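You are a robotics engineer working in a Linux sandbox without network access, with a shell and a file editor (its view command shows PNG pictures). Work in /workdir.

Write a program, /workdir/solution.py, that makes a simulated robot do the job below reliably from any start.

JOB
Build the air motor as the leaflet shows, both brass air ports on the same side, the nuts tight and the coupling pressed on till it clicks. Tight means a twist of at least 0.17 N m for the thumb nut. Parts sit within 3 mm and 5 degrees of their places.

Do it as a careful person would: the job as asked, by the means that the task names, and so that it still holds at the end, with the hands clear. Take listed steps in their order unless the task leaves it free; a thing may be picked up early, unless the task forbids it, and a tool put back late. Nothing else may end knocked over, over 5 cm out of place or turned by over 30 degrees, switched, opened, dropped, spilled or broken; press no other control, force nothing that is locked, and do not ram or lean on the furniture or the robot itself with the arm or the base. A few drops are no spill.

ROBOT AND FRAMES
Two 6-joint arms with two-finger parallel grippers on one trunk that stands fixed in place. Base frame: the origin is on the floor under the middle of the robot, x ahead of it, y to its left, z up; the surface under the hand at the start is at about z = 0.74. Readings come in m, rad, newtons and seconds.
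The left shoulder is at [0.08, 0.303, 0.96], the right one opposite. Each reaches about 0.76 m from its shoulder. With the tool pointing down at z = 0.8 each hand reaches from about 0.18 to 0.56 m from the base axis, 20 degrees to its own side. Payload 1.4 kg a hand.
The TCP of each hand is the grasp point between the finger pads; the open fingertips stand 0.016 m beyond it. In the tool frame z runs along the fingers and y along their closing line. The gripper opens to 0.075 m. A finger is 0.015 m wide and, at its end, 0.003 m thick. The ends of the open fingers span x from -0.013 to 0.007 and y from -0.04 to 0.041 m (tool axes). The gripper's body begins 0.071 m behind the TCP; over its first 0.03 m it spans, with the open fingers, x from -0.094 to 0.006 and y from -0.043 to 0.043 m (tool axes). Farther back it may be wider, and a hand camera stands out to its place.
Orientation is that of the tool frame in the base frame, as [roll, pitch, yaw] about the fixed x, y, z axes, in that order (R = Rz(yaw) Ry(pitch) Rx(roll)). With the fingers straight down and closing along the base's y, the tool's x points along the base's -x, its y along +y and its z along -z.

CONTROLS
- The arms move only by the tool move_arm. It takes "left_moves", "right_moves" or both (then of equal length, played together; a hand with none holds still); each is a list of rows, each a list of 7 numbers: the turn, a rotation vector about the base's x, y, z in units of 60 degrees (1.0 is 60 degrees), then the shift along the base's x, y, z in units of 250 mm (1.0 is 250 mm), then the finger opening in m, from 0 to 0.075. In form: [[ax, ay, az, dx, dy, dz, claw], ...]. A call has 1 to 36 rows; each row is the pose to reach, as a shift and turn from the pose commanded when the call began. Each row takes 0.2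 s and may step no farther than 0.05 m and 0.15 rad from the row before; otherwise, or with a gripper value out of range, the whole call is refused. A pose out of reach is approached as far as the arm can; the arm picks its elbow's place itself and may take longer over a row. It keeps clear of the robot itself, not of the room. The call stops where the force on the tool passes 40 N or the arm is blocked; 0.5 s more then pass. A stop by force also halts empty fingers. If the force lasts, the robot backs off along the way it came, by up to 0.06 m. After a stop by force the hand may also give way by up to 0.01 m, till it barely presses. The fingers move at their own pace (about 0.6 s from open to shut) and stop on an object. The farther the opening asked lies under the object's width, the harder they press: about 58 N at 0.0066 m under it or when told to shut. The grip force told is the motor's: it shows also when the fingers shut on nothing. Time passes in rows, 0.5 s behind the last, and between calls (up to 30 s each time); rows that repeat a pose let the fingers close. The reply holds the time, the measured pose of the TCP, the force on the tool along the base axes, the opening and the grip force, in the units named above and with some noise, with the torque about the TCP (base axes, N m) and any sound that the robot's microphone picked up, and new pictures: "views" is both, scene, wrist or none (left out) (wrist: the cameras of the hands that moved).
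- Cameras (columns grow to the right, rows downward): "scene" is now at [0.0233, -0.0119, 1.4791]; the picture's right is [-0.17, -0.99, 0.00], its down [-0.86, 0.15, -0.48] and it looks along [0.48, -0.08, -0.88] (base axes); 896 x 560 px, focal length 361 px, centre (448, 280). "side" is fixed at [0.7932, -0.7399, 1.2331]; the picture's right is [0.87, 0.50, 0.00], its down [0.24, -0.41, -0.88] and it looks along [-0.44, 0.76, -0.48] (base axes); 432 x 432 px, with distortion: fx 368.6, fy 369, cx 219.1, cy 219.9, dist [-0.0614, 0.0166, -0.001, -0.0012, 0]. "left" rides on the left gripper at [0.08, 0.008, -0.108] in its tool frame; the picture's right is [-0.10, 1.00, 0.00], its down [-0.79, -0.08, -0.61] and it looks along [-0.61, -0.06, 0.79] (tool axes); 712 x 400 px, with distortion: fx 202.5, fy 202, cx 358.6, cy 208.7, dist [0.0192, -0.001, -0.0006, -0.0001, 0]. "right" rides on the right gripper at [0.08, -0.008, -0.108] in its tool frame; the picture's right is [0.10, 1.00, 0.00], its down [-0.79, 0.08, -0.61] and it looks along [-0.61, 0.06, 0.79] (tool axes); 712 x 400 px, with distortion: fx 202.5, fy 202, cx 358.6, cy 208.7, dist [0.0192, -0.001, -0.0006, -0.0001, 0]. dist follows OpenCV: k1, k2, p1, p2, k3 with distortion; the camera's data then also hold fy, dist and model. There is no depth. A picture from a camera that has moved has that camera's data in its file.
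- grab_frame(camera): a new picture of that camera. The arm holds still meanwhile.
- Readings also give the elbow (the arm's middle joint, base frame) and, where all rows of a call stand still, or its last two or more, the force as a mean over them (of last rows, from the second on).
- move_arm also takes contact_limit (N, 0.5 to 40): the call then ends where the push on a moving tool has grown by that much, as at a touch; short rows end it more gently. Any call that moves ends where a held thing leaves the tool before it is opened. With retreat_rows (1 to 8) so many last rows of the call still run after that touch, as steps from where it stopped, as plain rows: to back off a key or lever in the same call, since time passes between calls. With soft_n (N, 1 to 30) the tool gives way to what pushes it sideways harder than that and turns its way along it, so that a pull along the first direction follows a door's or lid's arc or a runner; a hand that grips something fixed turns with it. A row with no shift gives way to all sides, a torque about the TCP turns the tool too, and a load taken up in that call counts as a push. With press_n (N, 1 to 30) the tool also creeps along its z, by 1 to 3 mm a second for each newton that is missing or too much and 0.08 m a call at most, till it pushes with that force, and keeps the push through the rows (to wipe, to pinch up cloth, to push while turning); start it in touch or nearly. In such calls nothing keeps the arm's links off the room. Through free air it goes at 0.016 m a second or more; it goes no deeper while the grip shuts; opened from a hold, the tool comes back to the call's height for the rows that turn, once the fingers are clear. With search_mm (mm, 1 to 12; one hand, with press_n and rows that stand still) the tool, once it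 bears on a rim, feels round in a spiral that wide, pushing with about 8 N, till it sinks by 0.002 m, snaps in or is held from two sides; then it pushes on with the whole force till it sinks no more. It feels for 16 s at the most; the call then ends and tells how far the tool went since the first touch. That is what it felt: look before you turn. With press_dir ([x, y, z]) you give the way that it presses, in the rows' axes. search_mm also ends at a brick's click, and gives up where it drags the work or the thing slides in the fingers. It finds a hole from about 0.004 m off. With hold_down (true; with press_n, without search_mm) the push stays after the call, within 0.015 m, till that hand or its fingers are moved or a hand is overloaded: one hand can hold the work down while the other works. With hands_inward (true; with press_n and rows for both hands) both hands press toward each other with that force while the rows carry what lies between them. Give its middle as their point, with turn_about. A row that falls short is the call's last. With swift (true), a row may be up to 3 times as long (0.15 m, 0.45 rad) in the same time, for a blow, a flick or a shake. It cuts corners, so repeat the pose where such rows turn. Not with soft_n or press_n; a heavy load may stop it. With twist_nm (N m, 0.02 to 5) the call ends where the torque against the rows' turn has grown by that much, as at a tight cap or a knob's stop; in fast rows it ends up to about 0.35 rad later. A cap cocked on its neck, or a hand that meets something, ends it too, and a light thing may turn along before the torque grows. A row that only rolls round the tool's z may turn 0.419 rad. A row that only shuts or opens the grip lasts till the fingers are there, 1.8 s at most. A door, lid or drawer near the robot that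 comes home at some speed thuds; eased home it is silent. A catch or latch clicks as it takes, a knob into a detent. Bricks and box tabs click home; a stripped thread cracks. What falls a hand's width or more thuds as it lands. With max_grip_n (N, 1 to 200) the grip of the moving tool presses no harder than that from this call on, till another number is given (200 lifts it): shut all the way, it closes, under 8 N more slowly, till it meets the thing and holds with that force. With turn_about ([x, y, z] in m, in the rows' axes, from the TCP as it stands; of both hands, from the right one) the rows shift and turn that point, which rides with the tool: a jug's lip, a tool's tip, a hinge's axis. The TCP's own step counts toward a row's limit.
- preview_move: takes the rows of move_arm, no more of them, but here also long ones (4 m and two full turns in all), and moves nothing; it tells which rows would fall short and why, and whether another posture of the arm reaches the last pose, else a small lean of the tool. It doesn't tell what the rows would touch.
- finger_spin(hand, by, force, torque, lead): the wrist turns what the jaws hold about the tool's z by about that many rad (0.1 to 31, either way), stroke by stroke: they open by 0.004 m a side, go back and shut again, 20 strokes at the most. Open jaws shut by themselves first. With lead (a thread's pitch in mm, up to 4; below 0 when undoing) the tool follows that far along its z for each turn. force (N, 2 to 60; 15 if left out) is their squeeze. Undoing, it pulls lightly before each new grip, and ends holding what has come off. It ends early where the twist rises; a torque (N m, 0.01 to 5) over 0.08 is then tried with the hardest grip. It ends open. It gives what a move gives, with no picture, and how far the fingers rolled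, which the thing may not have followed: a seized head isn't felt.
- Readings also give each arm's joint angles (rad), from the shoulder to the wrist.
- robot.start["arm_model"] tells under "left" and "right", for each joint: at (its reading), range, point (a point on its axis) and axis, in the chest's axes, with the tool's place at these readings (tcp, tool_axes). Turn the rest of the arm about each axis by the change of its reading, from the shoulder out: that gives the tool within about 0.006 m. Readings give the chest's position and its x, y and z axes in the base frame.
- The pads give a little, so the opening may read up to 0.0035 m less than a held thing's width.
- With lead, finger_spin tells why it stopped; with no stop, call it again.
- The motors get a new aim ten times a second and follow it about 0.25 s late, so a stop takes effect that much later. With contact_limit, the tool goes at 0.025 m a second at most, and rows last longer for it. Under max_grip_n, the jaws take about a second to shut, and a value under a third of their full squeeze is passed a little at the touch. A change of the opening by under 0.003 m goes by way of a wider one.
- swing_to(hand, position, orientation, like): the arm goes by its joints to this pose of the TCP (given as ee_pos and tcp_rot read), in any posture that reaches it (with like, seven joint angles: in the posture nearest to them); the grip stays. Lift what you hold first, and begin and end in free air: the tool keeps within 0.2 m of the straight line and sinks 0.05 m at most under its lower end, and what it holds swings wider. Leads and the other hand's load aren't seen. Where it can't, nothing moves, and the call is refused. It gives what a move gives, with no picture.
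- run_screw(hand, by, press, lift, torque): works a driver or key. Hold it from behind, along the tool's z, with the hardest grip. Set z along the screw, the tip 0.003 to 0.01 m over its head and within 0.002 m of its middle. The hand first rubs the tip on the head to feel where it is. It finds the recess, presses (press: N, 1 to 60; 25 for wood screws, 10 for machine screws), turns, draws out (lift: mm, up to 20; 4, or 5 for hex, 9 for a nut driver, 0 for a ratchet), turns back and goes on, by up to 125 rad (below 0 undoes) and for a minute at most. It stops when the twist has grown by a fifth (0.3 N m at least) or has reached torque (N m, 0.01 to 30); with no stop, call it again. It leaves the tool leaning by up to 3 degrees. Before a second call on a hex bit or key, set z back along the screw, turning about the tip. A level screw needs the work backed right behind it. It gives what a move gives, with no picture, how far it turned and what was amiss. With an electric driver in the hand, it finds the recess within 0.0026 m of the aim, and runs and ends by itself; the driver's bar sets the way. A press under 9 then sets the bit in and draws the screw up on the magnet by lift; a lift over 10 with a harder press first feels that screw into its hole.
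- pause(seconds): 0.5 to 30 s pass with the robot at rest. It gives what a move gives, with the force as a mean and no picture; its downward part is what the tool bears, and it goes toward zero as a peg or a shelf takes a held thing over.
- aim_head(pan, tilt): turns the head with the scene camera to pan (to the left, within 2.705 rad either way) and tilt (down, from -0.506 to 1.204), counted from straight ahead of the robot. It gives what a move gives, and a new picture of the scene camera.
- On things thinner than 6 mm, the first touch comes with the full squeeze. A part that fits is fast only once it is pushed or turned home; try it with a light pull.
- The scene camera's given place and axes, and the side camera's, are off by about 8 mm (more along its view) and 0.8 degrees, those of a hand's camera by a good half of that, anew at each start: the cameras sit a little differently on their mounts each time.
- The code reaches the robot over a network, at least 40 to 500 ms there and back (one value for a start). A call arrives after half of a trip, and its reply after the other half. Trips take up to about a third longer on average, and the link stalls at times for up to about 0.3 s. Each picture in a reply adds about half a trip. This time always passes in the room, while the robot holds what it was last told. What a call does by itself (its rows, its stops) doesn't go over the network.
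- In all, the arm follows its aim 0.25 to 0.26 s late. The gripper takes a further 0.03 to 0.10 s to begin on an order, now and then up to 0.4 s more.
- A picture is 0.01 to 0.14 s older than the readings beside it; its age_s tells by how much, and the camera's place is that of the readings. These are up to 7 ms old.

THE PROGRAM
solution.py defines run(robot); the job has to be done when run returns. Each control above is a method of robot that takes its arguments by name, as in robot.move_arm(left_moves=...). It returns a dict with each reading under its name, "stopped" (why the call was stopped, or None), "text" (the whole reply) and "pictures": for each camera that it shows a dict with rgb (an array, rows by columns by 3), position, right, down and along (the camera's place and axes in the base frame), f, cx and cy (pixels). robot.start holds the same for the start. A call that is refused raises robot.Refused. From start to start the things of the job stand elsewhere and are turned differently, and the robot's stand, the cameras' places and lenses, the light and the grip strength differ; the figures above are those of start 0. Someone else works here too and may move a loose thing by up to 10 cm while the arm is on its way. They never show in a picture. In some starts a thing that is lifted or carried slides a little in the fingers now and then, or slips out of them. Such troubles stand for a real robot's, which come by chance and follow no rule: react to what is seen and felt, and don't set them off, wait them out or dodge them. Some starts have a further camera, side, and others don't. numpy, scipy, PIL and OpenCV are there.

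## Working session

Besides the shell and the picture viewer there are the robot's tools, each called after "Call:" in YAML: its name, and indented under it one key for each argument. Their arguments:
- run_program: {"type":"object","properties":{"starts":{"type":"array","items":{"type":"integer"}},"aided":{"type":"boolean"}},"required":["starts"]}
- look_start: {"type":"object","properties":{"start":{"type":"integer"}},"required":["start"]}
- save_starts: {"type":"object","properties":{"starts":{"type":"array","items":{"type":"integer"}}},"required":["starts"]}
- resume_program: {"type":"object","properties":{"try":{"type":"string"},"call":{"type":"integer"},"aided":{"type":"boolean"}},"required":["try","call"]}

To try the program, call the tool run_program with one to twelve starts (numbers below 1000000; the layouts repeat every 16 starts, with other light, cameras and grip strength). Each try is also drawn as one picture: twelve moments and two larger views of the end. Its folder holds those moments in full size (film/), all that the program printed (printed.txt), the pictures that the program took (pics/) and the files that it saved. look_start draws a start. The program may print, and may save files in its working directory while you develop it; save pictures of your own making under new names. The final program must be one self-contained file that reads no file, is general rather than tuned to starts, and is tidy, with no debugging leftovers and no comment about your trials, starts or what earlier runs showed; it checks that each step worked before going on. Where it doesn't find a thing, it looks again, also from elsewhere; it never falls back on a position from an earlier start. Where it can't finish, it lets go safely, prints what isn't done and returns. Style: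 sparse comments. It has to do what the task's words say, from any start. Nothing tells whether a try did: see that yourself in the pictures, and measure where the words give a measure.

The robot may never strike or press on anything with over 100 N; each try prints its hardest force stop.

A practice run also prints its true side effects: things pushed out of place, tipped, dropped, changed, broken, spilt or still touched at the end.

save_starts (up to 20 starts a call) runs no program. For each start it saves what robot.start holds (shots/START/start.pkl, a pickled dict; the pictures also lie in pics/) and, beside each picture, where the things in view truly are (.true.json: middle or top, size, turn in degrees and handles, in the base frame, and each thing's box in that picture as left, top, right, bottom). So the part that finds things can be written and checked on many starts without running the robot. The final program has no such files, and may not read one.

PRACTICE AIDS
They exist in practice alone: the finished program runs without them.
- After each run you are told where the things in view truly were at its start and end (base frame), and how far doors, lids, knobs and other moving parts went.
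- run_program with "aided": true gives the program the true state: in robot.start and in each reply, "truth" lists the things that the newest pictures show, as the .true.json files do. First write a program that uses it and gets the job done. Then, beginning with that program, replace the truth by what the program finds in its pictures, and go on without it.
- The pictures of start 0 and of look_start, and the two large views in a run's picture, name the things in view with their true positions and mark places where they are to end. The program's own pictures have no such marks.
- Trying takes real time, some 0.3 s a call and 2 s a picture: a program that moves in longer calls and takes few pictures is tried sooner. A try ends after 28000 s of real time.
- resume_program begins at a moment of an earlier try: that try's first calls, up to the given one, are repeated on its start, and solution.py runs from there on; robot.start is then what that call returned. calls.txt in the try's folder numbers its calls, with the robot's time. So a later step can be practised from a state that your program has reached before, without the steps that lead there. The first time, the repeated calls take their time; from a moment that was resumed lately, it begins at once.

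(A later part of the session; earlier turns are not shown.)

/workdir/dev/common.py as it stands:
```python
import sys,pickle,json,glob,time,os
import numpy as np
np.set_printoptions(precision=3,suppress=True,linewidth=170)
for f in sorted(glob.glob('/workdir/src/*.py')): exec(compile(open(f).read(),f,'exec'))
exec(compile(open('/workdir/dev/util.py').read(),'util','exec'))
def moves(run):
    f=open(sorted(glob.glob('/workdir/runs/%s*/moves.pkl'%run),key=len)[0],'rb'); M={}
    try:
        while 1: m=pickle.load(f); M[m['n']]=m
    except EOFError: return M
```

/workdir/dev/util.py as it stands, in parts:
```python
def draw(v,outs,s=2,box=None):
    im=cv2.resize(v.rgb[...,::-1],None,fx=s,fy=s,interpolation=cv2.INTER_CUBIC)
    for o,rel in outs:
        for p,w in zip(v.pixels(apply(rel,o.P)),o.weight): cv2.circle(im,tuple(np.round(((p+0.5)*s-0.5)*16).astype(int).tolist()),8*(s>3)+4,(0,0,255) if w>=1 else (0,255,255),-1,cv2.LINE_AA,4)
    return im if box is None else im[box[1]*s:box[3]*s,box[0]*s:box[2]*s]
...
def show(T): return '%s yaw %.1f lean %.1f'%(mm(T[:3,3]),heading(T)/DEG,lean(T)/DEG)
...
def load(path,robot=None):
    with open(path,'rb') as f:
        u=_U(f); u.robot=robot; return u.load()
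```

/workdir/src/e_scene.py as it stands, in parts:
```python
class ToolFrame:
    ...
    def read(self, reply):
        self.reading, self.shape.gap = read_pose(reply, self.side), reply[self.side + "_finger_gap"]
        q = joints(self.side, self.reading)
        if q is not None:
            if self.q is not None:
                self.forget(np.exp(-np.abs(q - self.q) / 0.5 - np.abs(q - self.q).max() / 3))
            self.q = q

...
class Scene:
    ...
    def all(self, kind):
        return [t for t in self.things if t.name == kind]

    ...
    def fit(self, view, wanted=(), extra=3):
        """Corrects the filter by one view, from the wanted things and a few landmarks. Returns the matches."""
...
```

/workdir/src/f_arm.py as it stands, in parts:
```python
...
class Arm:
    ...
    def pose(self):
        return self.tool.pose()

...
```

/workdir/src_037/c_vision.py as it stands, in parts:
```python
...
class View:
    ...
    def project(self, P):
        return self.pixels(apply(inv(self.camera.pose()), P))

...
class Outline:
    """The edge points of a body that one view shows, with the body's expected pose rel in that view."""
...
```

```bash
cd /workdir && sed -n 1,75p runs/044_start212/dev.log | cut -c1-250
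```

```text
   3    6.9   look h 2.0s cyli* 0.97/0.73/2 plat* 0.92/0.90/0 bear* 0.87/0.60/0 bear* 0.85/0.56/0 base* 0.89/0.68/0 nut* 0.91/0.74/0 coup* 0.93/0.56/0 nut* 0.81/0.79/0 roto* 0.89/0.39/0 vane* 0.79/0.36/0 bear* 0.90/0.60/0  | dcyl [-0.5, -6.2, 13.3, 0
   5   18.4   look l 1.1s cyli* 0.69/0.81/4 plat 0.86/0.88/0 nut 0.88/0.84/2 roto 0.68/0.42/4 base 0.86/0.36/6  | dcyl [23.0, -0.6, 7.3, 6.5, -4.1, -1.0] Ecy[3.3, -3.9, 0.1] z0-40 y0
   8   27.4   look r 1.0s plat 0.53/0.93/2 bear 0.74/0.30/7 nut* 0.88/0.87/15 bear 0.77/0.24/1 base 0.87/0.48/7 vane 0.76/0.34/11  | dnut [-7.3, 1.0, -7.5, -1.7, 1.2, 2.3] Enu[3.4, -5.1, 0.0] z0-26
  10   31.3   look r 0.9s plat 0.82/0.87/1 bear 0.80/0.28/4 bear 0.84/0.39/1 base 0.88/0.51/2 vane* 0.49/0.48/0 bear 0.88/0.41/8  | dvan [-1.1, 1.0, -0.1, -0.0, -0.1, 0.3] 
  10   31.3   look r 0.5s vane* 0.88/0.75/1 vane* 0.93/0.66/1 vane* 0.92/0.63/1 vane* 0.94/0.62/0  | dvan [-0.7, -0.2, -0.0, 0.3, -0.5, -0.1] Eva[3.5, -4.6, 0.7] z6-45 y0 Eva[3.6, -4.3, 0.6] z6-45 y0
  12   37.4   look r 0.9s plat 0.91/0.91/1 nut* 0.88/0.86/1 bear 0.78/0.17/0 cyli 0.83/0.69/1 bear 0.79/0.09/0 base 0.86/0.46/0  | dnut [-1.6, -1.0, -0.8, 0.1, 0.3, -0.1] Enu[2.5, -3.9, -0.0] z0-26
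  15   48.0   look l 0.8s base* 0.72/0.67/5 plat 0.74/0.85/1 nut 0.88/0.82/8 vane 0.73/0.37/4 vane 0.88/0.61/0 vane 0.87/0.48/0  | dbas [4.4, -5.7, 0.7, -0.3, -0.1, 0.2] Eba[4.7, -4.0, 0.0] z0-82 y-1
  17   52.8   look l 0.7s bear 0.66/0.55/3 bear 0.72/0.55/4 base 0.87/0.49/7 plat 0.85/0.97/3 bear* 0.82/0.47/4 vane 0.67/0.24/1  | dbea [4.1, -2.1, -0.5, -0.1, -0.3, -0.1] 
  17   52.8   look l 0.3s bear* 0.82/0.47/1  | dbea [0.1, 0.0, 0.2, -0.0, 0.0, -0.1] 
  19   58.1   look l 0.7s cyli 0.84/0.96/13 bear 0.87/0.39/1 base 0.85/0.38/3 bear 0.83/0.44/0 coup* 0.85/0.57/1 roto 0.61/0.41/1  | dcou [3.5, 3.8, 1.0, -0.1, -0.1, 0.2] Eco[2.9, -2.1, 0.0] z0-32
  21   63.2   look l 0.6s bear 0.65/0.48/3 bear 0.68/0.50/1 plat 0.80/0.97/1 base 0.84/0.50/2 bear 0.81/0.59/3 
  21   63.2   look l 0.3s bear* 0.69/0.51/0  | dbea [0.2, -0.2, -0.7, -1.6, 2.8, 0.0] Ebe[3.9, -3.6, -0.8] z26-34
  23   67.8   look l 0.7s bear 0.71/0.48/5 bear 0.79/0.48/2 roto 0.81/0.25/8 coup 0.86/0.61/4 bear 0.83/0.32/4 
  23   67.8   look l 0.2s bear* 0.75/0.46/0  | dbea [0.3, -0.3, 0.0, -4.5, 0.7, 0.0] Ebe[3.2, -3.7, -0.4] z26-34
  23   67.8   bearing [528.2, 141.0, 765.6] yaw -0.0 lean 4.5
  25   73.9   look l 0.5s bear 0.65/0.49/1 bear 0.66/0.47/1 base 0.86/0.46/2 plat 0.86/0.96/1 bear 0.77/0.45/1 
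  25   73.9   look l 0.2s bear* 0.69/0.51/0  | dbea [-0.0, -0.1, -0.6, -1.4, 4.1, 0.0] Ebe[3.6, -4.4, -0.8] z26-34
  27   78.3   look l 0.7s bear 0.53/0.45/0 bear 0.69/0.46/1 roto 0.75/0.27/2 coup 0.86/0.62/1 bear 0.92/0.22/2 
  27   78.3   look l 0.2s bear* 0.72/0.46/0  | dbea [0.2, -0.2, 0.2, -4.4, 0.9, 0.0] Ebe[3.8, -5.5, -0.4] z26-34
  27   78.3   bearing [528.7, 188.2, 765.6] yaw -0.0 lean 4.5
  29   85.1 CHECKPOINT 29 survey
  29   85.1     cylinder [371.2, 151.3, 740.1] yaw -72.0 lean 0.5 port 52 Ecy[2.6, -5.2, 0.1] z0-40 y-0
  29   85.1     plate [430.1, -57.2, 740.1] yaw 15.9 lean 0.3 port 0 Epl[3.1, -6.2, 0.1] z0-14 y-0
  29   85.1     nut [438.2, -258.2, 740.0] yaw 0.0 lean 0.0 port 0 Enu[2.2, -7.2, 0.0] z0-26
  29   85.1     nut [269.3, -72.2, 740.0] yaw 0.0 lean 0.0 port 0 Enu[2.3, -6.2, -0.0] z0-26
  29   85.1     coupling [413.3, 341.8, 740.0] yaw 0.0 lean 0.1 port 0 Eco[3.3, -4.2, 0.0] z0-32
  29   85.1     bearing [528.6, 139.1, 765.9] yaw 0.0 lean 0.0 port 0 Ebe[3.6, -5.9, -0.1] z26-34
  29   85.1     bearing [528.6, 188.1, 766.0] yaw 0.0 lean 0.0 port 0 Ebe[3.6, -5.9, -0.0] z26-34
  29   85.1     bearing rack [528.8, 194.2, 740.0] yaw 179.8 lean 0.2 port 0 
  29   85.1     vane rack [523.4, -217.0, 740.0] yaw -0.0 lean 0.2 port 0 
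  29   85.1     base [550.2, 18.5, 740.0] yaw 18.4 lean 0.3 port 95 Eba[3.5, -6.0, 0.0] z0-82 y-1
  29   85.1     rotor [384.6, 278.6, 739.9] yaw 49.0 lean 0.2 port 0 Ero[3.6, -4.6, -0.5] z0-77 y-0
  29   85.1     vane [522.8, -277.1, 746.2] yaw -0.1 lean 0.5 port 0 Eva[2.6, -7.2, 0.7] z6-45 y-0
  29   85.1     vane [522.9, -236.9, 746.1] yaw -0.0 lean 0.4 port 0 Eva[2.8, -7.0, 0.6] z6-45 y-0
  29   85.1     vane [523.1, -196.8, 745.9] yaw 0.1 lean 0.3 port 0 Eva[3.0, -6.7, 0.4] z6-45 y0
  29   85.1     vane [523.1, -156.8, 745.8] yaw 0.1 lean 0.6 port 0 Eva[3.0, -6.6, 0.3] z6-45 y0
  29   85.1 STEP placing the base
  29   85.1 PICK base right 1.24 [545.9, 13.2, 760.1] yaw -128.5 lean 141.8 [343.6, -5.6, 760.1] yaw -57.0 lean 142.0
  31   90.8   look r 0.7s cyli 0.93/0.93/2 base* 0.81/0.57/4 bear 0.89/0.44/2 bear 0.82/0.29/0  | dbas [-1.2, -0.1, -0.7, -0.0, 0.1, 0.0] Eba[3.6, -4.1, 0.0] z0-82 y-1
  34   95.3   look r 0.5s base* 0.83/0.43/3 cyli 0.77/0.93/3 roto 0.86/0.51/2 coup 0.78/0.60/1  | dbas [-1.1, 0.4, 0.5, 0.0, 0.0, 0.1] Eba[3.4, -4.5, 0.0] z0-82 y-1
  38   99.8   look r 0.6s cyli 0.86/0.94/2 base* 0.84/0.44/1 roto 0.86/0.53/4 coup 0.77/0.60/1  | dbas [0.2, -0.2, 0.3, 0.0, -0.0, -0.0] Eba[3.4, -4.4, 0.0] z0-82 y-1
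  38   99.8   at grip [-0.2, 0.1, 0.4]
  39  102.4   closed base 0.0538
  41  104.3   look r 0.8s cyli 0.88/0.94/2 roto 0.84/0.42/2 base* 0.82/0.41/1 coup 0.79/0.58/0  | dbas [-0.0, -0.0, 0.2, 0.3, -0.1, 0.1] Eba[3.2, -5.9, 1.2] z17-102 t2 y-0
  43  111.6   look r 0.7s bear 0.80/0.20/1 cyli 0.82/0.87/1 nut 0.86/0.87/0 base* 0.86/0.44/2  | dbas [-0.1, -0.0, -0.0, -0.0, 0.2, -0.0] Eba[3.5, -4.6, 0.6] z28-110 t1 y-0
  46  115.2   look r 0.6s bear 0.70/0.10/6 nut 0.82/0.90/15 cyli 0.62/0.80/6 base* 0.87/0.44/0  | dbas [-0.1, -0.1, 0.0, -0.0, 0.1, 0.0] Eba[3.2, -4.2, -0.7] z7-90 y0
  48  118.7   set down [-1.0, 0.2, 0.6] read-cmd [1.6, 0.2, 2.7] F [-1.8, -2.0, 4.2] Tq [-0.25, 0.1, 0.04] gap 0.0538
  52  122.8   look r 0.6s bear 0.82/0.21/1 base* 0.86/0.42/2 nut 0.85/0.87/2 cyli 0.86/0.75/0  | dbas [0.8, 1.0, -0.7, 0.1, 0.2, -0.2] Eba[2.9, -4.0, 0.0] z0-82 y0
  52  122.8 CHECKPOINT 52 after placing the base
  52  122.8 STEP the lower bearing
  52  122.8 PICK bearing left 1.61 [528.2, 141.1, 787.3] yaw 120.0 lean 180.0 [340.4, 1.0, 772.8] yaw 89.5 lean 180.0
  55  135.5   look l 0.7s bear 0.69/0.51/1 cyli 0.83/0.89/14 bear* 0.74/0.60/0 plat 0.87/0.85/2  | dbea [1.8, 0.3, 0.2, -0.3, -0.0, 0.2] Ebe[3.2, -4.4, -0.0] z26-34
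  58  139.3   look l 0.8s bear* 0.73/0.58/0 bear 0.69/0.49/0 base 0.83/0.46/4 cyli 0.80/0.95/11  | dbea [0.0, -0.0, -0.6, -0.1, 0.1, -0.2] Ebe[3.2, -4.0, 0.0] z26-34
  62  144.1   look l 0.4s bear* 0.74/0.57/2 bear 0.65/0.50/1 base 0.84/0.44/2 cyli 0.86/0.97/4  | dbea [-0.1, -0.4, -0.2, -0.0, 0.0, -0.0] Ebe[3.3, -3.9, 0.0] z26-34
  62  144.1   at grip [-0.3, -0.1, -0.4]
  63  145.9   closed bearing 0.0247
  65  147.3   look l 0.4s bear 0.67/0.50/1 cyli 0.83/0.94/5 plat 0.87/0.90/2 bear* 0.84/0.53/0  | dbea [0.1, -0.2, -0.0, -0.0, -0.0, -0.0] Ebe[2.8, -4.0, -0.1] z47-55 t1
  67  153.0   MOVED base base [2.4, 6.5, -2.0, 0.2, -0.2, 0.8] 1.06 > 1.02
  67  153.0   look l 0.8s plat 0.80/0.95/9 bear* 0.68/0.48/1 base* 0.76/0.69/1 nut 0.80/0.82/12 vane 0.74/0.63/1  | dbea [-0.1, 0.1, 0.1, 0.1, -0.1, 0.1] Ebe[1.0, -2.7, 0.2] z98-106 Eba[1.5, -4.0, 0.0] z0-82 y1
  71  158.6   look l 0.5s plat 0.80/0.85/11 base* 0.78/0.39/15 bear* 0.60/0.31/1 nut 0.85/0.40/0 vane 0.90/0.69/3  | dbea [-0.0, 0.0, 0.1, 0.0, 0.0, 0.1] Ebe[1.1, -4.0, -0.8] z22-30 Eba[1.3, -3.6, 0.0] z0-82 y1
  73  162.0   lined up [-0.5, -0.0, -0.3] read-cmd [1.1, -0.0, 1.8] F [0.2, 0.5, 0.5] Tq [0.02, -0.01, -0.02] gap 0.0247
  74  163.6   lower bearing 3.5 [-0.4, -0.1, 4.9] read-cmd [0.9, -0.4, 3.1] F [0.3, 1.1, 1.3] Tq [0.05, -0.01, -0.01] gap 0.0247
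  75  168.4   wiggle 2.0 [0.1, 0.4, 3.6] read-cmd [2.5, -1.7, 4.5] F [0.3, 0.8, 1.2] Tq [0.04, -0.02, -0.03] gap 0.0247
  80  173.4   look l 0.4s plat 0.82/0.95/1 base* 0.73/0.51/2 bear 0.64/0.29/0 nut 0.86/0.78/0  | dbas [1.0, 0.9, -0.3, 0.1, -0.0, 0.0] Eba[2.0, -3.0, 0.0] z0-82 y-0
  83  178.7   press [1.1, 0.9, 1.0] read-cmd [5.9, -7.3, 15.7] F [-1.3, 1.9, 5.9] Tq [0.06, 0.12, 0.0] gap 0.0158
  87  182.3   look l 0.5s plat 0.81/0.83/1 base* 0.67/0.59/1 bear* 0.66/0.40/1 vane 0.89/0.65/1  | dbea [-0.3, 0.5, 0.8, -4.1, -2.3, -0.1] Ebe[1.2, -3.2, 0.4] z8-16 Eba[2.0, -3.0, 0.0] z0-82 y-0
  87  182.3 INSPECT bearing True [-0.0, 0.1, 0.4] yaw 0.1 lean 4.7
  87  182.3 CHECKPOINT 87 after the lower bearing
  87  182.3 STEP the cylinder
  87  182.3 PICK cylinder left 0.95 [370.8, 153.0, 772.0] yaw -105.0 lean 179.6 [338.5, 2.0, 788.0] yaw 56.7 lean 179.9
  89  191.3   look l 0.6s cyli* 0.76/0.82/8 bear 0.81/0.45/6 roto 0.82/0.26/0 bear 0.70/0.37/2  | dcyl [1.0, 2.7, -0.7, -0.0, 0.1, 0.0] Ecy[2.6, -3.7, 0.0] z0-40 y-0
  92  195.0   look l 0.5s cyli* 0.76/0.86/8 bear 0.83/0.24/5 bear 0.75/0.34/2  | dcyl [0.6, 1.0, -0.7, -0.1, 0.0, 0.1] Ecy[2.9, -3.4, 0.0] z0-40 y-0
  96  199.6   look l 0.4s cyli* 0.73/0.88/6 bear 0.74/0.32/5  | dcyl [0.1, -0.4, -0.6, -0.1, 0.1, -0.1] Ecy[3.1, -3.1, 0.0] z0-40 y-0
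  96  199.6   at grip [-0.3, 0.0, -0.3]
  97  201.9   closed cylinder 0.0533
```

```bash
cd /workdir && python3 - <<'EOF'
import cv2,numpy as np
ims=[cv2.resize(cv2.imread('runs/040_start212/rp/o%04d.jpg'%n),None,fx=0.68,fy=0.68,interpolation=cv2.INTER_AREA) for n in (11,14,16,19,22,25)]
cv2.imwrite('w/a.png',np.vstack([np.hstack(ims[i:i+2]) for i in (0,2,4)]))
EOF
```

```text
(no output)
```

View /workdir/w/a.png

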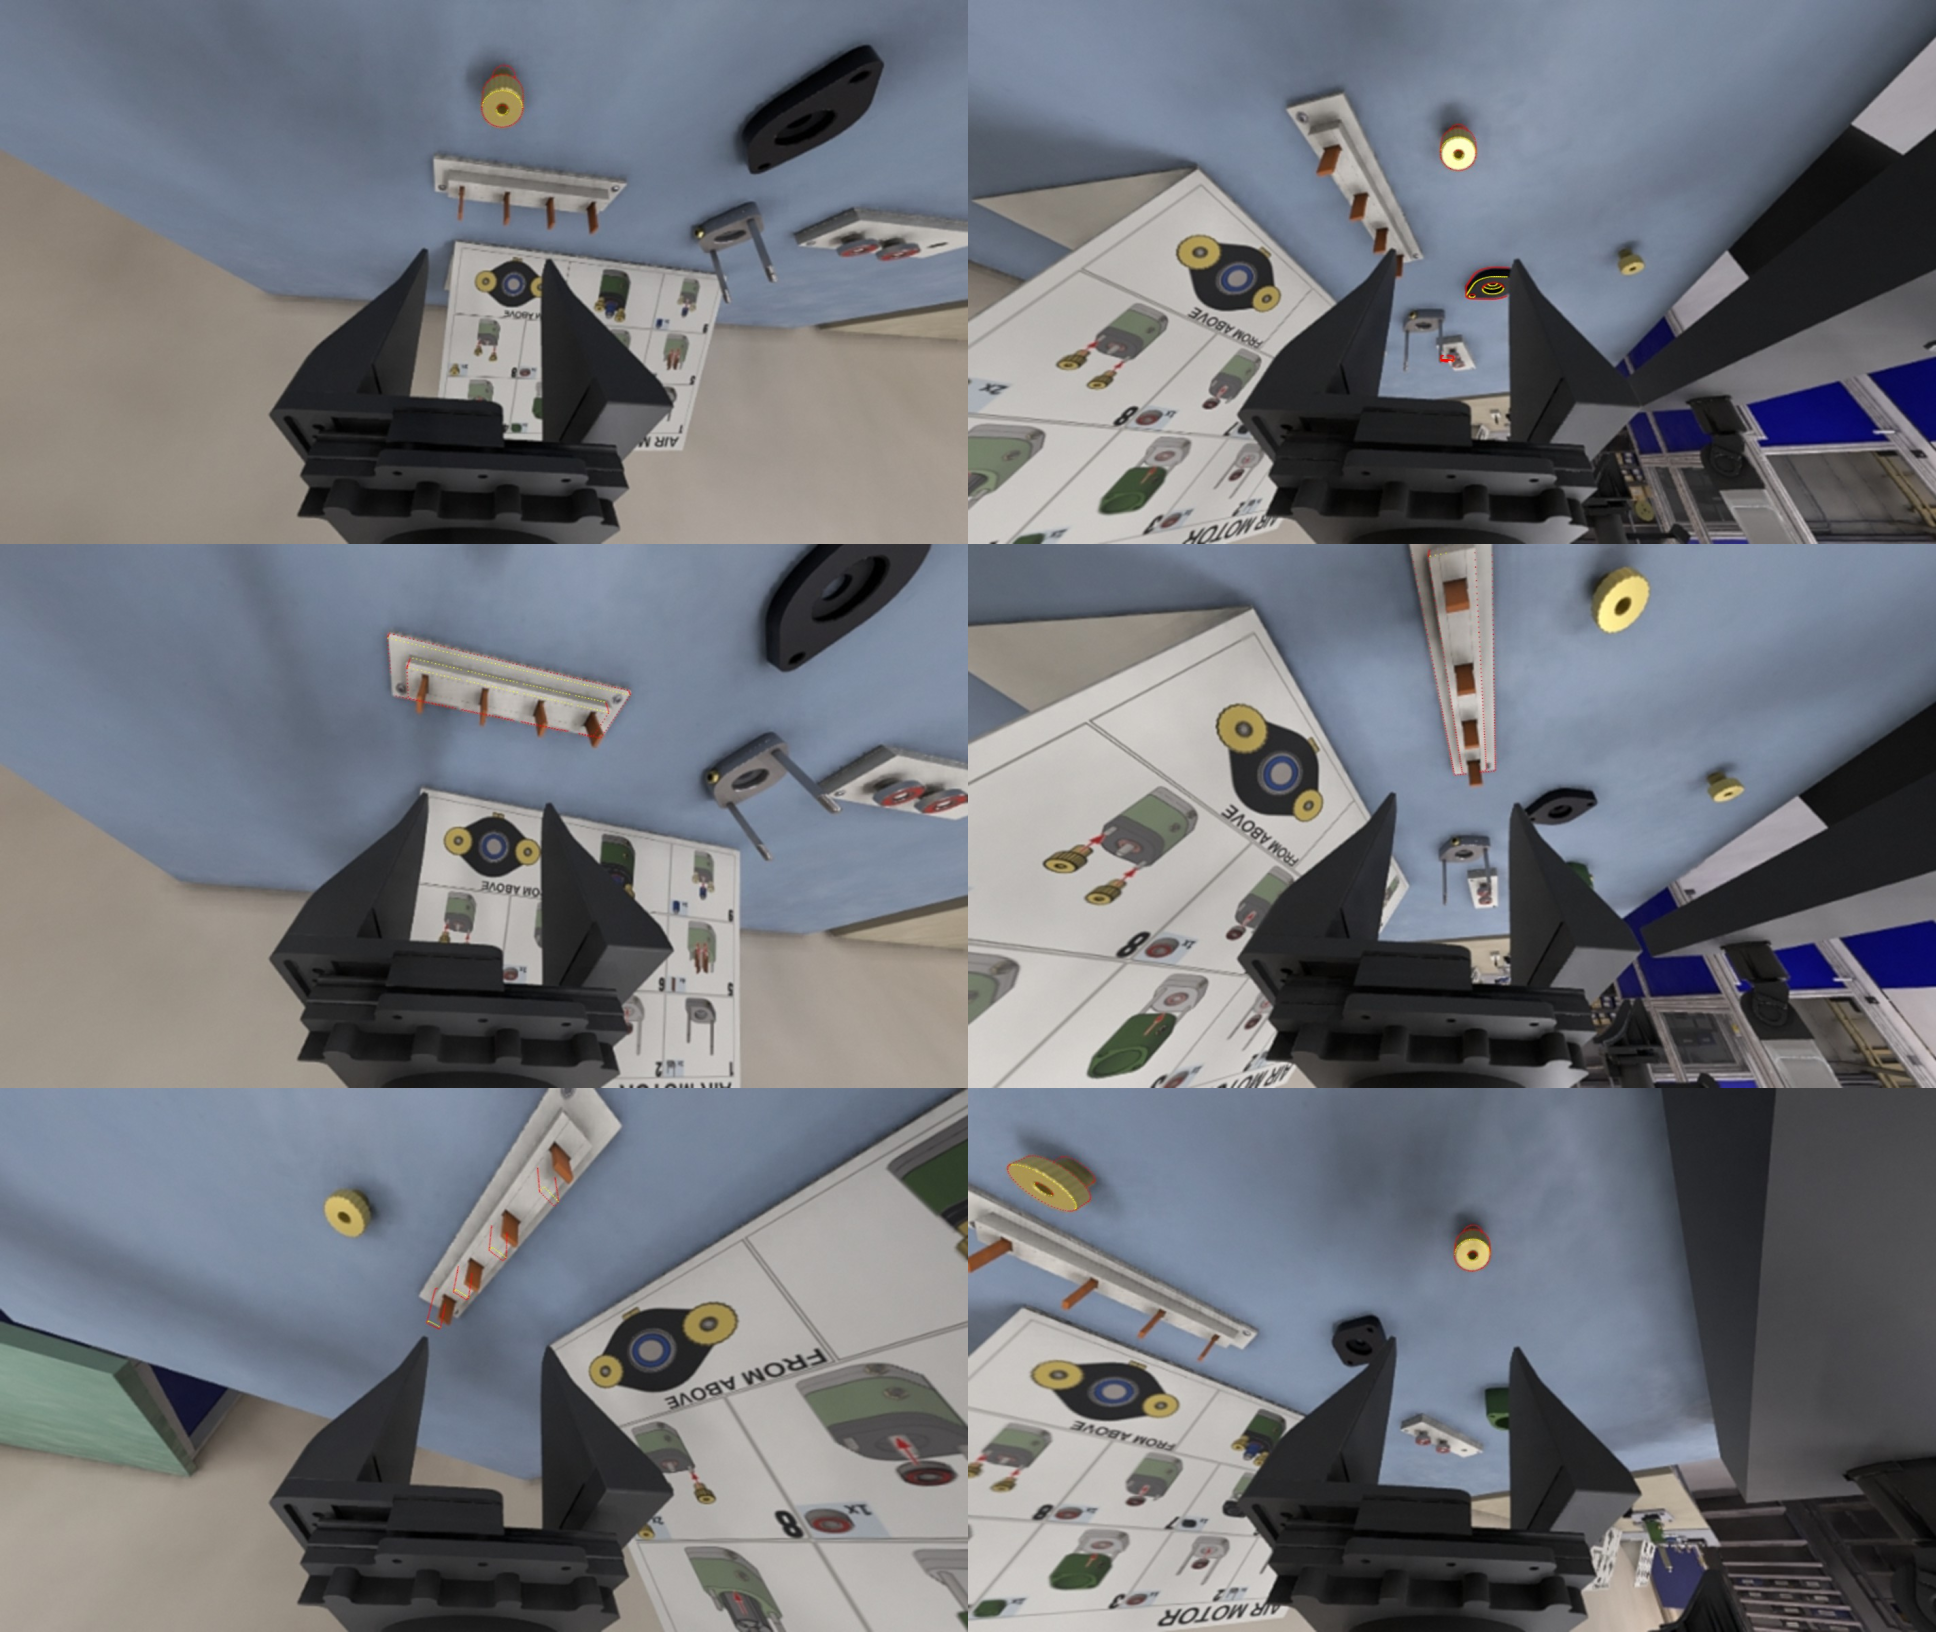

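```bash
cd /workdir && cat src/e_sweep.py && cat > dev/t_pl.py <<'EOF'
exec(open('/workdir/dev/common.py').read())
class Spy: pass
for n in (4,7,29,34):
    s,view,wanted,kw=load('runs/040_start212/rp/v%04d.pkl'%n)
    p=s.all('plate')[0]; print(n,'before',show(p.pose()),np.sqrt(np.diag(s.filter.P[p.i,p.i]))*[1e3,1e3,1e3,57,57,57])
    if n==4: s.fit(view,wanted); print(' after',show(p.pose()),np.sqrt(np.diag(s.filter.P[p.i,p.i]))*[1e3,1e3,1e3,57,57,57]); o=Outline(view,p,s.things); c=view.project(p.pose()[:3,3]).astype(int); cv2.imwrite('w/a.png',draw(view,[(o,o.rel)],10,(c[0]-45,c[1]-40,c[0]+45,c[1]+40)))
EOF
python3 dev/t_pl.py
```

```text
# ---------------------------------------------------------------- finding things anywhere on the bench

CELL = 0.004
GRID = np.stack(np.meshgrid(np.arange(0.1, 0.95, CELL), np.arange(-0.72, 0.72, CELL), indexing="ij"), -1)
COUNTS = {"cylinder": 1, "plate": 1, "nut": 2, "coupling": 1, "bearing": 2, "bearing rack": 1, "vane rack": 1,
          "base": 1, "rotor": 1}
# The ways in which parts may lie after a fall: which way is then down, in their own axes.
FALLS = {"nut": [(1, 0, 0), (0.939, 0, -0.344), (0, 0, 1)], "coupling": [(1, 0, 0)], "rotor": [(1, 0, 0)],
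         "cylinder": block((0.594, -0.594), (0.805, -0.805), [0])}
LEANS = [np.eye(3), *(rot(27 * DEG * rz(a)[0]) for a in np.arange(6) * np.pi / 3)]


def from_above(view, image, height=0.0):
    """A picture laid out over the grid of the bench."""
    C = apply(inv(view.camera.pose()), np.dstack([GRID, np.full(GRID.shape[:2], TABLE + height)]))
    uv = view.pixels(C)
    return view.sample(image, uv) * (view.within(uv) & (C[..., 2] > 0.03))


def largest(mask):
    count, labels, stats, _ = cv2.connectedComponentsWithStats(mask.astype(np.uint8), connectivity=4)
    return (labels == 1 + stats[1:, 4].argmax() if count > 1 else labels > 0).astype(np.uint8)


def round_kernel(size):
    return cv2.getStructuringElement(cv2.MORPH_ELLIPSE, (int(size / CELL) | 1,) * 2)


def leaning_box(rim):
    """Points on a box that leans back from the front edge of an outline and is no wider than that edge."""
    if not len(rim):
        return np.zeros((0, 3))
    turns = [rz(np.arctan2(*rim.sum(0)[::-1]) + a) for a in np.linspace(-0.6, 0.6, 61)]
    R = max(turns, key=lambda R: np.sum(rim @ R[:2, 0] < (rim @ R[:2, 0]).min() + 0.008))
    depth, side = (rim @ R[:2, :2]).T
    front = side[depth < depth.min() + 0.025]
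    foot = np.c_[depth, np.clip(side, front.min(), front.max()), np.full(len(rim), TABLE)]
    return np.vstack([foot + [0.4 * h, 0, h] for h in np.arange(0, 0.29, 0.02)]) @ R.T


def free_bench(view):
    """The part of the grid that is bench top, and points on the leaflet that stands on it."""
    bench = (from_above(view, view.colour("bench")) > 0.5).astype(np.uint8)
    bench = largest(cv2.morphologyEx(bench, cv2.MORPH_OPEN, round_kernel(0.012)))
    rim = max(cv2.findContours(bench, cv2.RETR_EXTERNAL, cv2.CHAIN_APPROX_SIMPLE)[0], key=len)
    bench = cv2.fillPoly(bench, [rim], 1)
    whole = cv2.fillPoly(0 * bench, [cv2.convexHull(rim)], 1)
    notch = (whole > bench) & (GRID[..., 0] > 0.4)
    notch = cv2.morphologyEx(notch.astype(np.uint8), cv2.MORPH_OPEN, round_kernel(0.06))
    leaflet = largest(notch * cv2.dilate((from_above(view, view.colour("white")) > 0.5).astype(np.uint8), round_kernel(0.1)))
    bench = whole * cv2.morphologyEx(bench, cv2.MORPH_CLOSE, round_kernel(0.1), borderValue=0) > leaflet
    hidden = GRID[leaflet > cv2.erode(leaflet, round_kernel(0.012), borderValue=1)][::3]
    return cv2.erode(bench.astype(np.uint8), round_kernel(0.02)), leaning_box(hidden)


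def in_picture(view, region):
    """The pixels that show a region of the grid."""
    uv = np.stack(np.meshgrid(*(np.arange(1.5, n, 4) for n in view.size)), -1)
    cell = ((view.on_plane(uv, TABLE)[..., :2] - GRID[0, 0]) / CELL).astype(np.float32)
    return cv2.resize(cv2.remap(region.astype(np.float32), cell[..., 1], cell[..., 0], cv2.INTER_LINEAR), view.size)


def peaks(view, shape, others, allowed, count, level):
    """Places on the bench where the picture has a blob of the shape's colour and size."""
    plain = shape.colour in ("metal", "white")
    image = view.colour("grey" if plain else shape.colour) * in_picture(view, allowed)
    for other in others:
        if isinstance(other.shape, Shape) and (plain or other.shape.colour == shape.colour):
            for blob in other.shape.blobs:
                rim = cv2.convexHull(np.round(view.project(apply(other.pose(), blob))).astype(np.int32))
                cv2.polylines(cv2.fillConvexPoly(image, rim, 0), [rim], True, 0, 3)
    level += 0.022 if shape.colour == "red" else min(shape.middle[2], 0.03)
    image = from_above(view, image, level)
    width = min(shape.radius, 0.06) / CELL / 1.6
    score = (cv2.GaussianBlur(image, (0, 0), width) - 0.7 * cv2.GaussianBlur(image, (0, 0), 3 * width)) * allowed
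    score *= score >= cv2.dilate(score, round_kernel(shape.radius + 0.01))
    found, least = [], max(0.04, 0.2 * score.max())
    while len(found) < count and score.max() > least:
        found.append(np.r_[GRID[np.unravel_index(score.argmax(), score.shape)], TABLE + level])
        score[norm(GRID - found[-1][:2]) < max(0.02, 1.2 * shape.radius)] = 0
    return found


def resting(kind, down, turn=0.0):
    """The pose of a part that rests on the level zero, with its middle over the origin."""
    shape = SHAPES[kind]
    R = rz(turn) @ ry(np.arccos(-down[2])) @ rz(-np.arctan2(down[1], down[0]))
    return pose(R, [*-(R @ shape.middle)[:2], -(np.vstack(shape.blobs) @ R[2]).min()])


def way_down(thing):
    """Of the ways in which a thing can rest, the one that it is nearest to."""
    return min(np.array([-UP, *FALLS.get(thing.name, ())]), key=lambda down: thing.pose()[2, :3] @ down)


def lying(T):
    return lean(T) > 50 * DEG


def shape_at(kind, T):
    """A rotor that lies may have rolled, so its slots are left out."""
    return SHAPES["lying rotor" if kind == "rotor" and lying(T) else kind]


def rests(kind, fallen):
    """The ways a thing may rest over the origin, as groups of poses with their covariance."""
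    shape = SHAPES[kind]
    step, side = (15 if shape.colour == "white" else 30) * DEG, max(4, shape.radius / MM / 8)
    poses = [pose(rz(a)) for a in np.arange(0, shape.period or step, step)]
    if kind == "bearing":
        poses = [pose(R, UP * 0.02) for R in LEANS] + poses * fallen
    yield poses, np.diag(spread([side, side, 0.5], [0.5, 0.5, 0.3 * step / DEG]) ** 2)
    for down in (d for d in FALLS.get(kind, ()) if fallen and d[0] >= 0):
        poses = [resting(kind, down, a) for a in np.arange(12 if down[0] else 1) * step]
        A = adjoint(inv(poses[0]))
        yield poses, A @ np.diag(spread([8, 8, 0.5], [0.5, 0.5, 9]) ** 2) @ A.T


def detect(view, kind, others, allowed, count=4, fallen=False, level=0.0):
    """Matches of a kind of thing within a region, the best first."""
    shape, matches, found = SHAPES[kind], [], []
    for point in peaks(view, shape, others, allowed, count, level):
        for poses, cov in rests(kind, fallen):
            body = Frame(Filter(), None, np.eye(4), np.zeros(6), shape_at(kind, poses[0]), kind)
            height = TABLE + apply(poses[0], shape.middle)[2]
            x, y, _ = view.on_plane(view.project(point), height) if lying(poses[0]) else point
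            match = locate(view, body, others, cov, [shifted(T, [x, y, TABLE + level]) for T in poses])
            if match and match.share > 0.5 and match.score > 0.75:
                matches.append(match)
    for match in sorted(matches, key=lambda m: 0.03 * lying(m.place) - m.score):
        if all(norm(apply(match.place, shape.middle) - apply(m.place, shape.middle)) > 0.012 for m in found):
            found.append(match)
    return found
4 before [438.3, -49.6, 740.0] yaw 28.8 lean 0.2 [20.    20.     0.075  0.055  0.051  8.954]
 after [435.8, -51.3, 740.0] yaw 29.1 lean 0.2 [5.119 4.715 0.052 0.05  0.05  1.22 ]
7 before [435.8, -51.3, 740.0] yaw 29.1 lean 0.2 [5.119 4.715 0.052 0.05  0.05  1.22 ]
29 before [430.0, -56.9, 740.0] yaw 26.2 lean 0.1 [2.69  2.806 0.05  0.049 0.049 0.567]
34 before [431.4, -53.5, 740.0] yaw 26.7 lean 0.1 [2.437 2.431 0.05  0.049 0.049 0.475]
```

View /workdir/w/a.png

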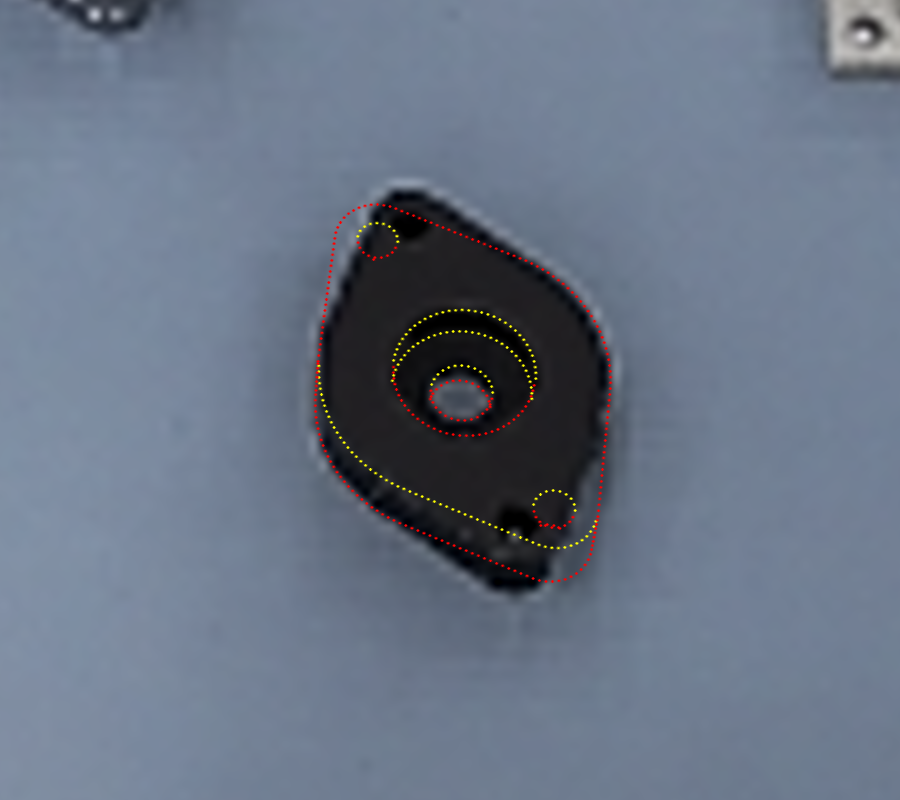

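```bash
cd /workdir && python3 - <<'EOF'
import cv2,numpy as np,glob,os
A=['runs/040_start212/pics/%03d_left.png'%n for n in (91,95,99,107,115,118,508,511,515,522,529,533)]
ims=[]
for f in A:
    im=cv2.imread(f)[100:250,285:435]
    im=cv2.resize(im,None,fx=2.1,fy=2.1,interpolation=cv2.INTER_CUBIC)
    cv2.putText(im,os.path.basename(f)[:3],(5,20),0,0.7,(0,0,255),2); ims.append(im)
cv2.imwrite('w/a.png',np.vstack([np.hstack(ims[:6]),np.hstack(ims[6:])]))
import json
for f in A: print(f[-12:],json.load(open(f[:-3]+'json'))['position'])
EOF
for d in runs/03[0-9]_start* ; do awk -v d=$d '/CHECKPOINT.*survey/{exit} /FOUND|MISS|TROUBLE/{print d, $0}' $d/dev.log 2>/dev/null; done | grep -v " look h" | cut -c1-190 | tail -60; ls -d runs/03[0-9]_start* | wc -l
```

```text
091_left.png [0.4804, 0.2035, 0.9384]
095_left.png [0.4835, 0.2023, 0.903]
099_left.png [0.4855, 0.2003, 0.8921]
107_left.png [0.4843, 0.201, 0.8918]
115_left.png [0.4822, 0.2021, 0.8883]
118_left.png [0.4822, 0.2046, 0.9099]
508_left.png [0.4433, 0.2193, 0.9194]
511_left.png [0.4478, 0.2118, 0.8875]
515_left.png [0.4474, 0.2095, 0.8771]
522_left.png [0.4479, 0.2091, 0.8773]
529_left.png [0.449, 0.2089, 0.8784]
533_left.png [0.4462, 0.2089, 0.8988]
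runs/030_start1    5   22.6   look r 3.0s nut 0.92/0.78/2 roto 0.92/0.21/0 bear 0.84/0.24/1 base 0.90/0.41/1 coup 0.87/0.53/0 MISS cylinder | dcyl [2.8, 19.4, -15.7, 2.5, -4.0, 1.1] Ecy[-0.4
runs/031_start0    5   21.2   look l 2.9s base 0.90/0.42/4 coup 0.89/0.20/0 nut 0.89/0.70/1 nut 0.83/0.58/1 MISS cylinder | dcyl [-3.7, -21.1, -18.7, -5.0, -1.5, -1.1] Ecy[3.0, 4.2, -0.1] z0
runs/031_start0    5   21.2   FOUND cylinder [494.7, -8.1, 739.9] yaw -148.0 lean 0.1 -> [498.0, -11.4, 739.2] yaw 38.7 lean 1.0 0.88
runs/031_start1   16   51.5   look l 1.0s nut 0.81/0.89/3 coup 0.76/0.66/1 vane 0.57/0.35/1 vane 0.82/0.63/1 vane 0.81/0.49/0 MISS base | dbas [5.0, 11.5, -12.3, 3.3, 0.1, -1.6] Eba[2.0, -4.
runs/033_start20   29   65.5   look l 0.0s  MISS bearing | dbea [0.0, 0.0, 0.0, 0.0, 0.0, 0.0] Ebe[17.7, -0.9, -21.1] z26-34
runs/037_start33    8   24.1   look r 0.6s vane 0.92/0.74/6 vane 0.94/0.69/11 vane 0.86/0.64/10 MISS plate | dpla [-24.7, -22.8, -15.5, 0.5, 4.3, 0.2] Epl[1.4, -9.6, -0.1] z0-14 y0
runs/037_start33    8   24.1   FOUND plate [440.4, -371.6, 739.9] yaw 23.3 lean 0.2 -> [439.9, -339.1, 740.2] yaw 24.7 lean 0.5 1.30
runs/037_start33   12   34.1   look r 0.6s bear 0.69/0.30/3 MISS vane rack | dvan [3.3, -0.9, 3.3, 0.1, -0.4, -0.5] 
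runs/037_start33   12   34.1   FOUND vane rack [525.1, -120.2, 740.0] yaw 0.5 lean 0.0 -> [515.3, -81.8, 740.3] yaw -0.2 lean 0.4 0.77
runs/037_start33   14   39.0   look r 0.9s vane* 0.59/-0.06/3 vane* 0.54/0.00/1 MISS vane vane | dvan [1.6, -0.7, 0.4, -0.0, 0.1, 0.1] Eva[7.9, -9.1, 0.4] z6-45 y0 Eva[7.7, -10.4, 0.3] z6-45
runs/037_start33   16   44.7   look r 1.9s vane 0.76/0.19/4 MISS nut | dnut [-3.1, -2.1, -3.4, -0.2, 0.5, -0.0] Enu[4.2, -7.8, -0.0] z0-26
runs/037_start33   16   44.7   FOUND nut [414.2, -91.8, 740.0] yaw 0.0 lean 0.1 -> [404.4, -63.5, 740.0] yaw -0.1 lean 0.2 1.30
runs/037_start33   18   49.8   look r 1.9s cyli 0.51/0.76/7 MISS nut | dnut [-1.1, 1.9, 1.8, 0.3, 0.0, 0.1] Enu[-5.2, 19.3, 0.0] z0-26
runs/037_start33   18   49.8   FOUND nut [404.8, -64.7, 740.0] yaw -0.1 lean 0.2 -> [405.1, -75.2, 739.8] yaw -0.0 lean 0.5 1.10
runs/037_start33   20   56.8   look r 1.1s plat 0.84/0.84/9 vane 0.80/0.32/17 MISS nut | dnut [1.3, 0.5, -0.3, 1.0, -0.3, -0.9] Enu[-4.1, 8.1, -0.2] z0-26
runs/037_start33   20   56.8   FOUND nut [405.9, -76.1, 739.8] yaw -0.0 lean 0.5 -> [405.9, -66.5, 739.7] yaw -0.0 lean 0.2 1.29
runs/037_start33   22   63.0   look r 1.4s cyli 0.43/0.78/14 MISS nut | dnut [-4.4, 2.4, 0.3, 0.2, 0.4, 0.4] Enu[-3.7, 17.0, -0.3] z0-26
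runs/037_start33   22   63.0   FOUND nut [406.3, -67.0, 739.7] yaw -0.0 lean 0.2 -> [408.0, -75.4, 739.8] yaw -0.0 lean 0.6 1.19
runs/037_start33   24   68.5   look r 1.9s plat 0.89/0.90/6 MISS nut | dnut [-0.5, -3.1, -1.2, -0.2, 0.2, -0.4] Enu[-1.6, 8.8, -0.2] z0-26
runs/037_start33   24   68.5   FOUND nut [408.4, -75.3, 739.8] yaw -0.0 lean 0.6 -> [410.2, -65.5, 740.0] yaw -0.1 lean 0.2 1.31
runs/037_start33   31   97.2   look r 1.4s vane 0.95/0.69/0 vane 0.93/0.67/1 MISS plate | dpla [-0.4, -3.1, -2.6, 1.1, -0.1, -0.1] Epl[5.6, -13.8, 0.0] z0-14 y1
runs/037_start33   33  101.8   look r 1.9s cyli 0.68/0.73/3 nut 0.77/0.50/14 roto 0.82/0.14/14 MISS plate | dpla [-5.6, 6.9, 11.2, -1.7, 2.4, 0.3] Epl[3.3, -13.9, 0.0] z0-14 y1
runs/037_start33   33  101.8   FOUND plate [442.3, -376.0, 740.0] yaw 23.9 lean 0.1 -> [442.8, -357.2, 739.6] yaw 22.5 lean 0.8 0.91
runs/037_start33   35  109.0   look r 0.4s  MISS plate | dpla [0.0, 0.0, 0.0, 0.0, 0.0, 0.0] Epl[4.9, 4.7, -0.4] z0-14 y-1
72
```

View /workdir/w/a.png

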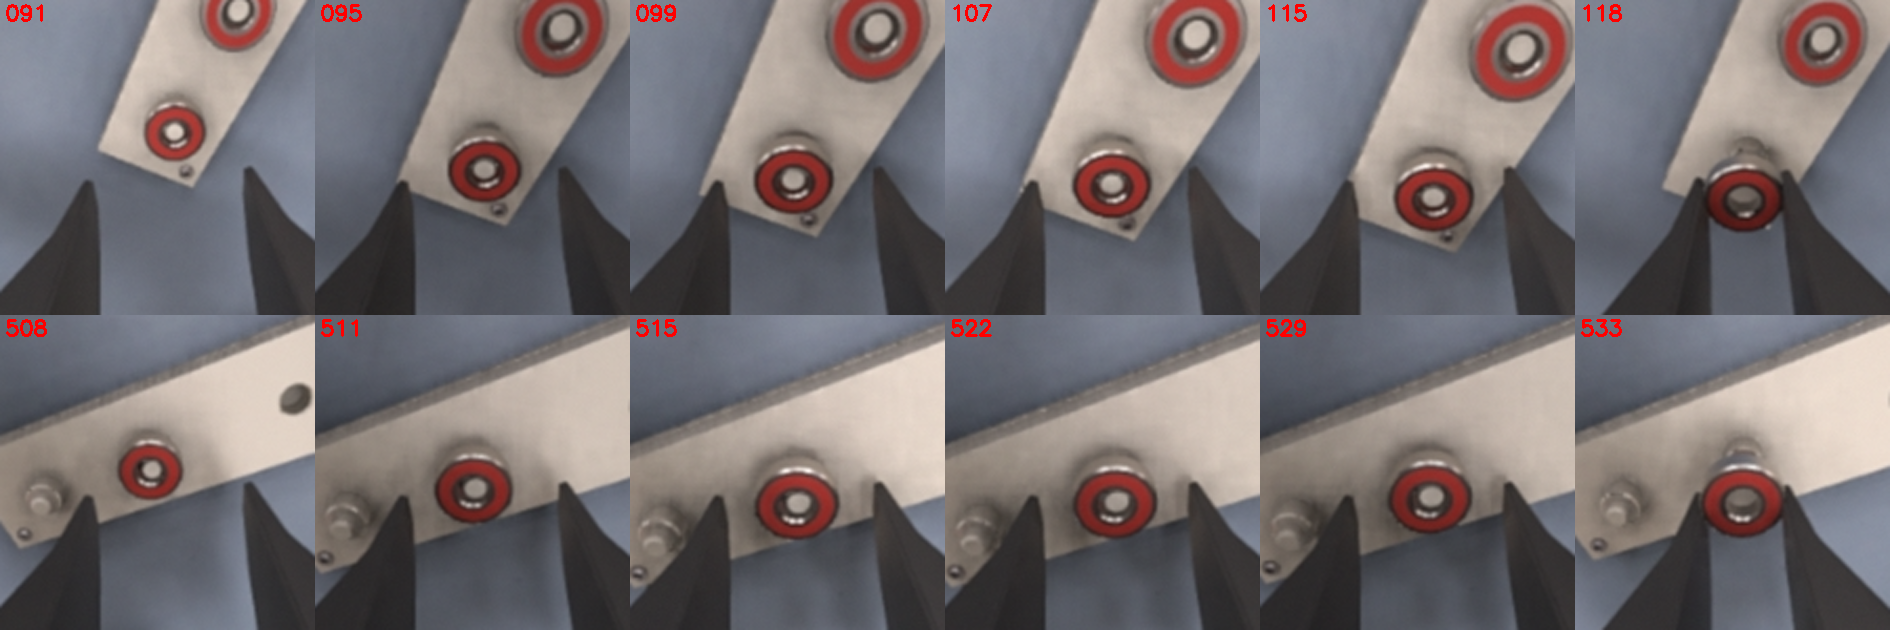

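```bash
cd /workdir && ls -d runs/03[3-9]_start* runs/04[04]_start* | sed 's/runs\///' | tr '\n' ' '; echo; ls shots | tr '\n' ' '; ls runs/037_start33/pics | head -20 | tr '\n' ' '; cat shots/212/pics/000_scene.true.json | head -c 900
```

```text
033_start16 033_start18 033_start19 033_start20 033_start21 033_start23 033_start26 033_start27 033_start30 033_start31 034_start10 034_start3 035_start16 035_start19 035_start23 036_start16 036_start30 037_start32 037_start33 037_start34 037_start36 037_start38 037_start40 037_start41 037_start42 037_start43 037_start44 037_start45 037_start46 038_start49 038_start50 038_start51 038_start52 038_start53 038_start54 038_start55 038_start56 038_start57 038_start58 038_start59 038_start63 039_start53 039_start54 039_start56 039_start59 039_start64 039_start65 039_start66 039_start67 039_start71 039_start74 039_start76 039_start77 040_start208 040_start209 040_start210 040_start211 040_start212 040_start213 040_start214 040_start215 040_start216 040_start217 040_start218 040_start219 044_start212 
0 1 10 11 12 13 14 15 2 208 209 210 211 212 213 214 215 216 217 218 219 3 4 5 6 7 8 9 000_left.json 000_left.png 000_right.json 000_right.png 000_scene.json 000_scene.png 000_side.json 000_side.png 003_scene.json 003_scene.png 006_left.json 006_left.png 010_right.json 010_right.png 012_right.json 012_right.png 015_right.json 015_right.png 017_right.json 017_right.png {"time_s": 0.0, "things": [{"name": "motor base", "centre": [0.547, 0.023, 0.781], "size": [0.08, 0.057, 0.082], "yaw": 19.0, "tilt": 0, "foot_top_z": [0.74, 0.822], "box": [436, 166, 465, 224]}, {"name": "motor cylinder", "centre": [0.367, 0.156, 0.76], "size": [0.08, 0.057, 0.04], "yaw": -72.0, "tilt": 0, "foot_top_z": [0.74, 0.78], "box": [345, 261, 393, 299]}, {"name": "slotted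 rotor", "centre": [0.381, 0.283, 0.779], "size": [0.036, 0.036, 0.077], "yaw": 139.0, "tilt": 0, "foot_top_z": [0.74, 0.817], "box": [284, 252, 311, 281]}, {"name": "end plate", "centre": [0.427, -0.051, 0.747], "size": [0.08, 0.054, 0.014], "yaw": -164.0, "tilt": 0, "foot_top_z": [0.74, 0.754], "box": [472, 240, 502, 281]}, {"name": "ball bearing", "centre": [0.525, 0.194, 0.77], "size": [0.026, 0.026, 0.008], "yaw": -98.0, "tilt": 0, "foot_top_z": [0.766, 0.774]}, {"name": "ball bearing", "centre": [0.525, 0
```

Call:
save_starts:
  starts: [16,18,19,20,21,23,26,27,30,31,32,33,34,36,38,40,41,42,43,44]

```text
shots/16: start.pkl, pics/000_scene.true.json, pics/000_right.true.json, pics/000_left.true.json, pics/000_side.true.json
shots/18: start.pkl, pics/000_scene.true.json, pics/000_right.true.json, pics/000_left.true.json, pics/000_side.true.json
shots/19: start.pkl, pics/000_scene.true.json, pics/000_right.true.json, pics/000_left.true.json, pics/000_side.true.json
shots/20: start.pkl, pics/000_scene.true.json, pics/000_right.true.json, pics/000_left.true.json, pics/000_side.true.json
shots/21: start.pkl, pics/000_scene.true.json, pics/000_right.true.json, pics/000_left.true.json, pics/000_side.true.json
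shots/23: start.pkl, pics/000_scene.true.json, pics/000_right.true.json, pics/000_left.true.json, pics/000_side.true.json
shots/26: start.pkl, pics/000_scene.true.json, pics/000_right.true.json, pics/000_left.true.json, pics/000_side.true.json
shots/27: start.pkl, pics/000_scene.true.json, pics/000_right.true.json, pics/000_left.true.json, pics/000_side.true.json
shots/30: start.pkl, pics/000_scene.true.json, pics/000_right.true.json, pics/000_left.true.json, pics/000_side.true.json
shots/31: start.pkl, pics/000_scene.true.json, pics/000_right.true.json, pics/000_left.true.json, pics/000_side.true.json
shots/32: start.pkl, pics/000_scene.true.json, pics/000_right.true.json, pics/000_left.true.json, pics/000_side.true.json
shots/33: start.pkl, pics/000_scene.true.json, pics/000_right.true.json, pics/000_left.true.json, pics/000_side.true.json
shots/34: start.pkl, pics/000_scene.true.json, pics/000_right.true.json, pics/000_left.true.json, pics/000_side.true.json
shots/36: start.pkl, pics/000_scene.true.json, pics/000_right.true.json, pics/000_left.true.json, pics/000_side.true.json
shots/38: start.pkl, pics/000_scene.true.json, pics/000_right.true.json, pics/000_left.true.json, pics/000_side.true.json
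shots/40: start.pkl, pics/000_scene.true.json, pics/000_right.true.json, pics/000_left.true.json, pics/000_side.true.json
shots/41: start.pkl, pics/000_scene.true.json, pics/000_right.true.json, pics/000_left.true.json, pics/000_side.true.json
shots/42: start.pkl, pics/000_scene.true.json, pics/000_right.true.json, pics/000_left.true.json, pics/000_side.true.json
shots/43: start.pkl, pics/000_scene.true.json, pics/000_right.true.json, pics/000_left.true.json, pics/000_side.true.json
shots/44: start.pkl, pics/000_scene.true.json, pics/000_right.true.json, pics/000_left.true.json, pics/000_side.true.json
```

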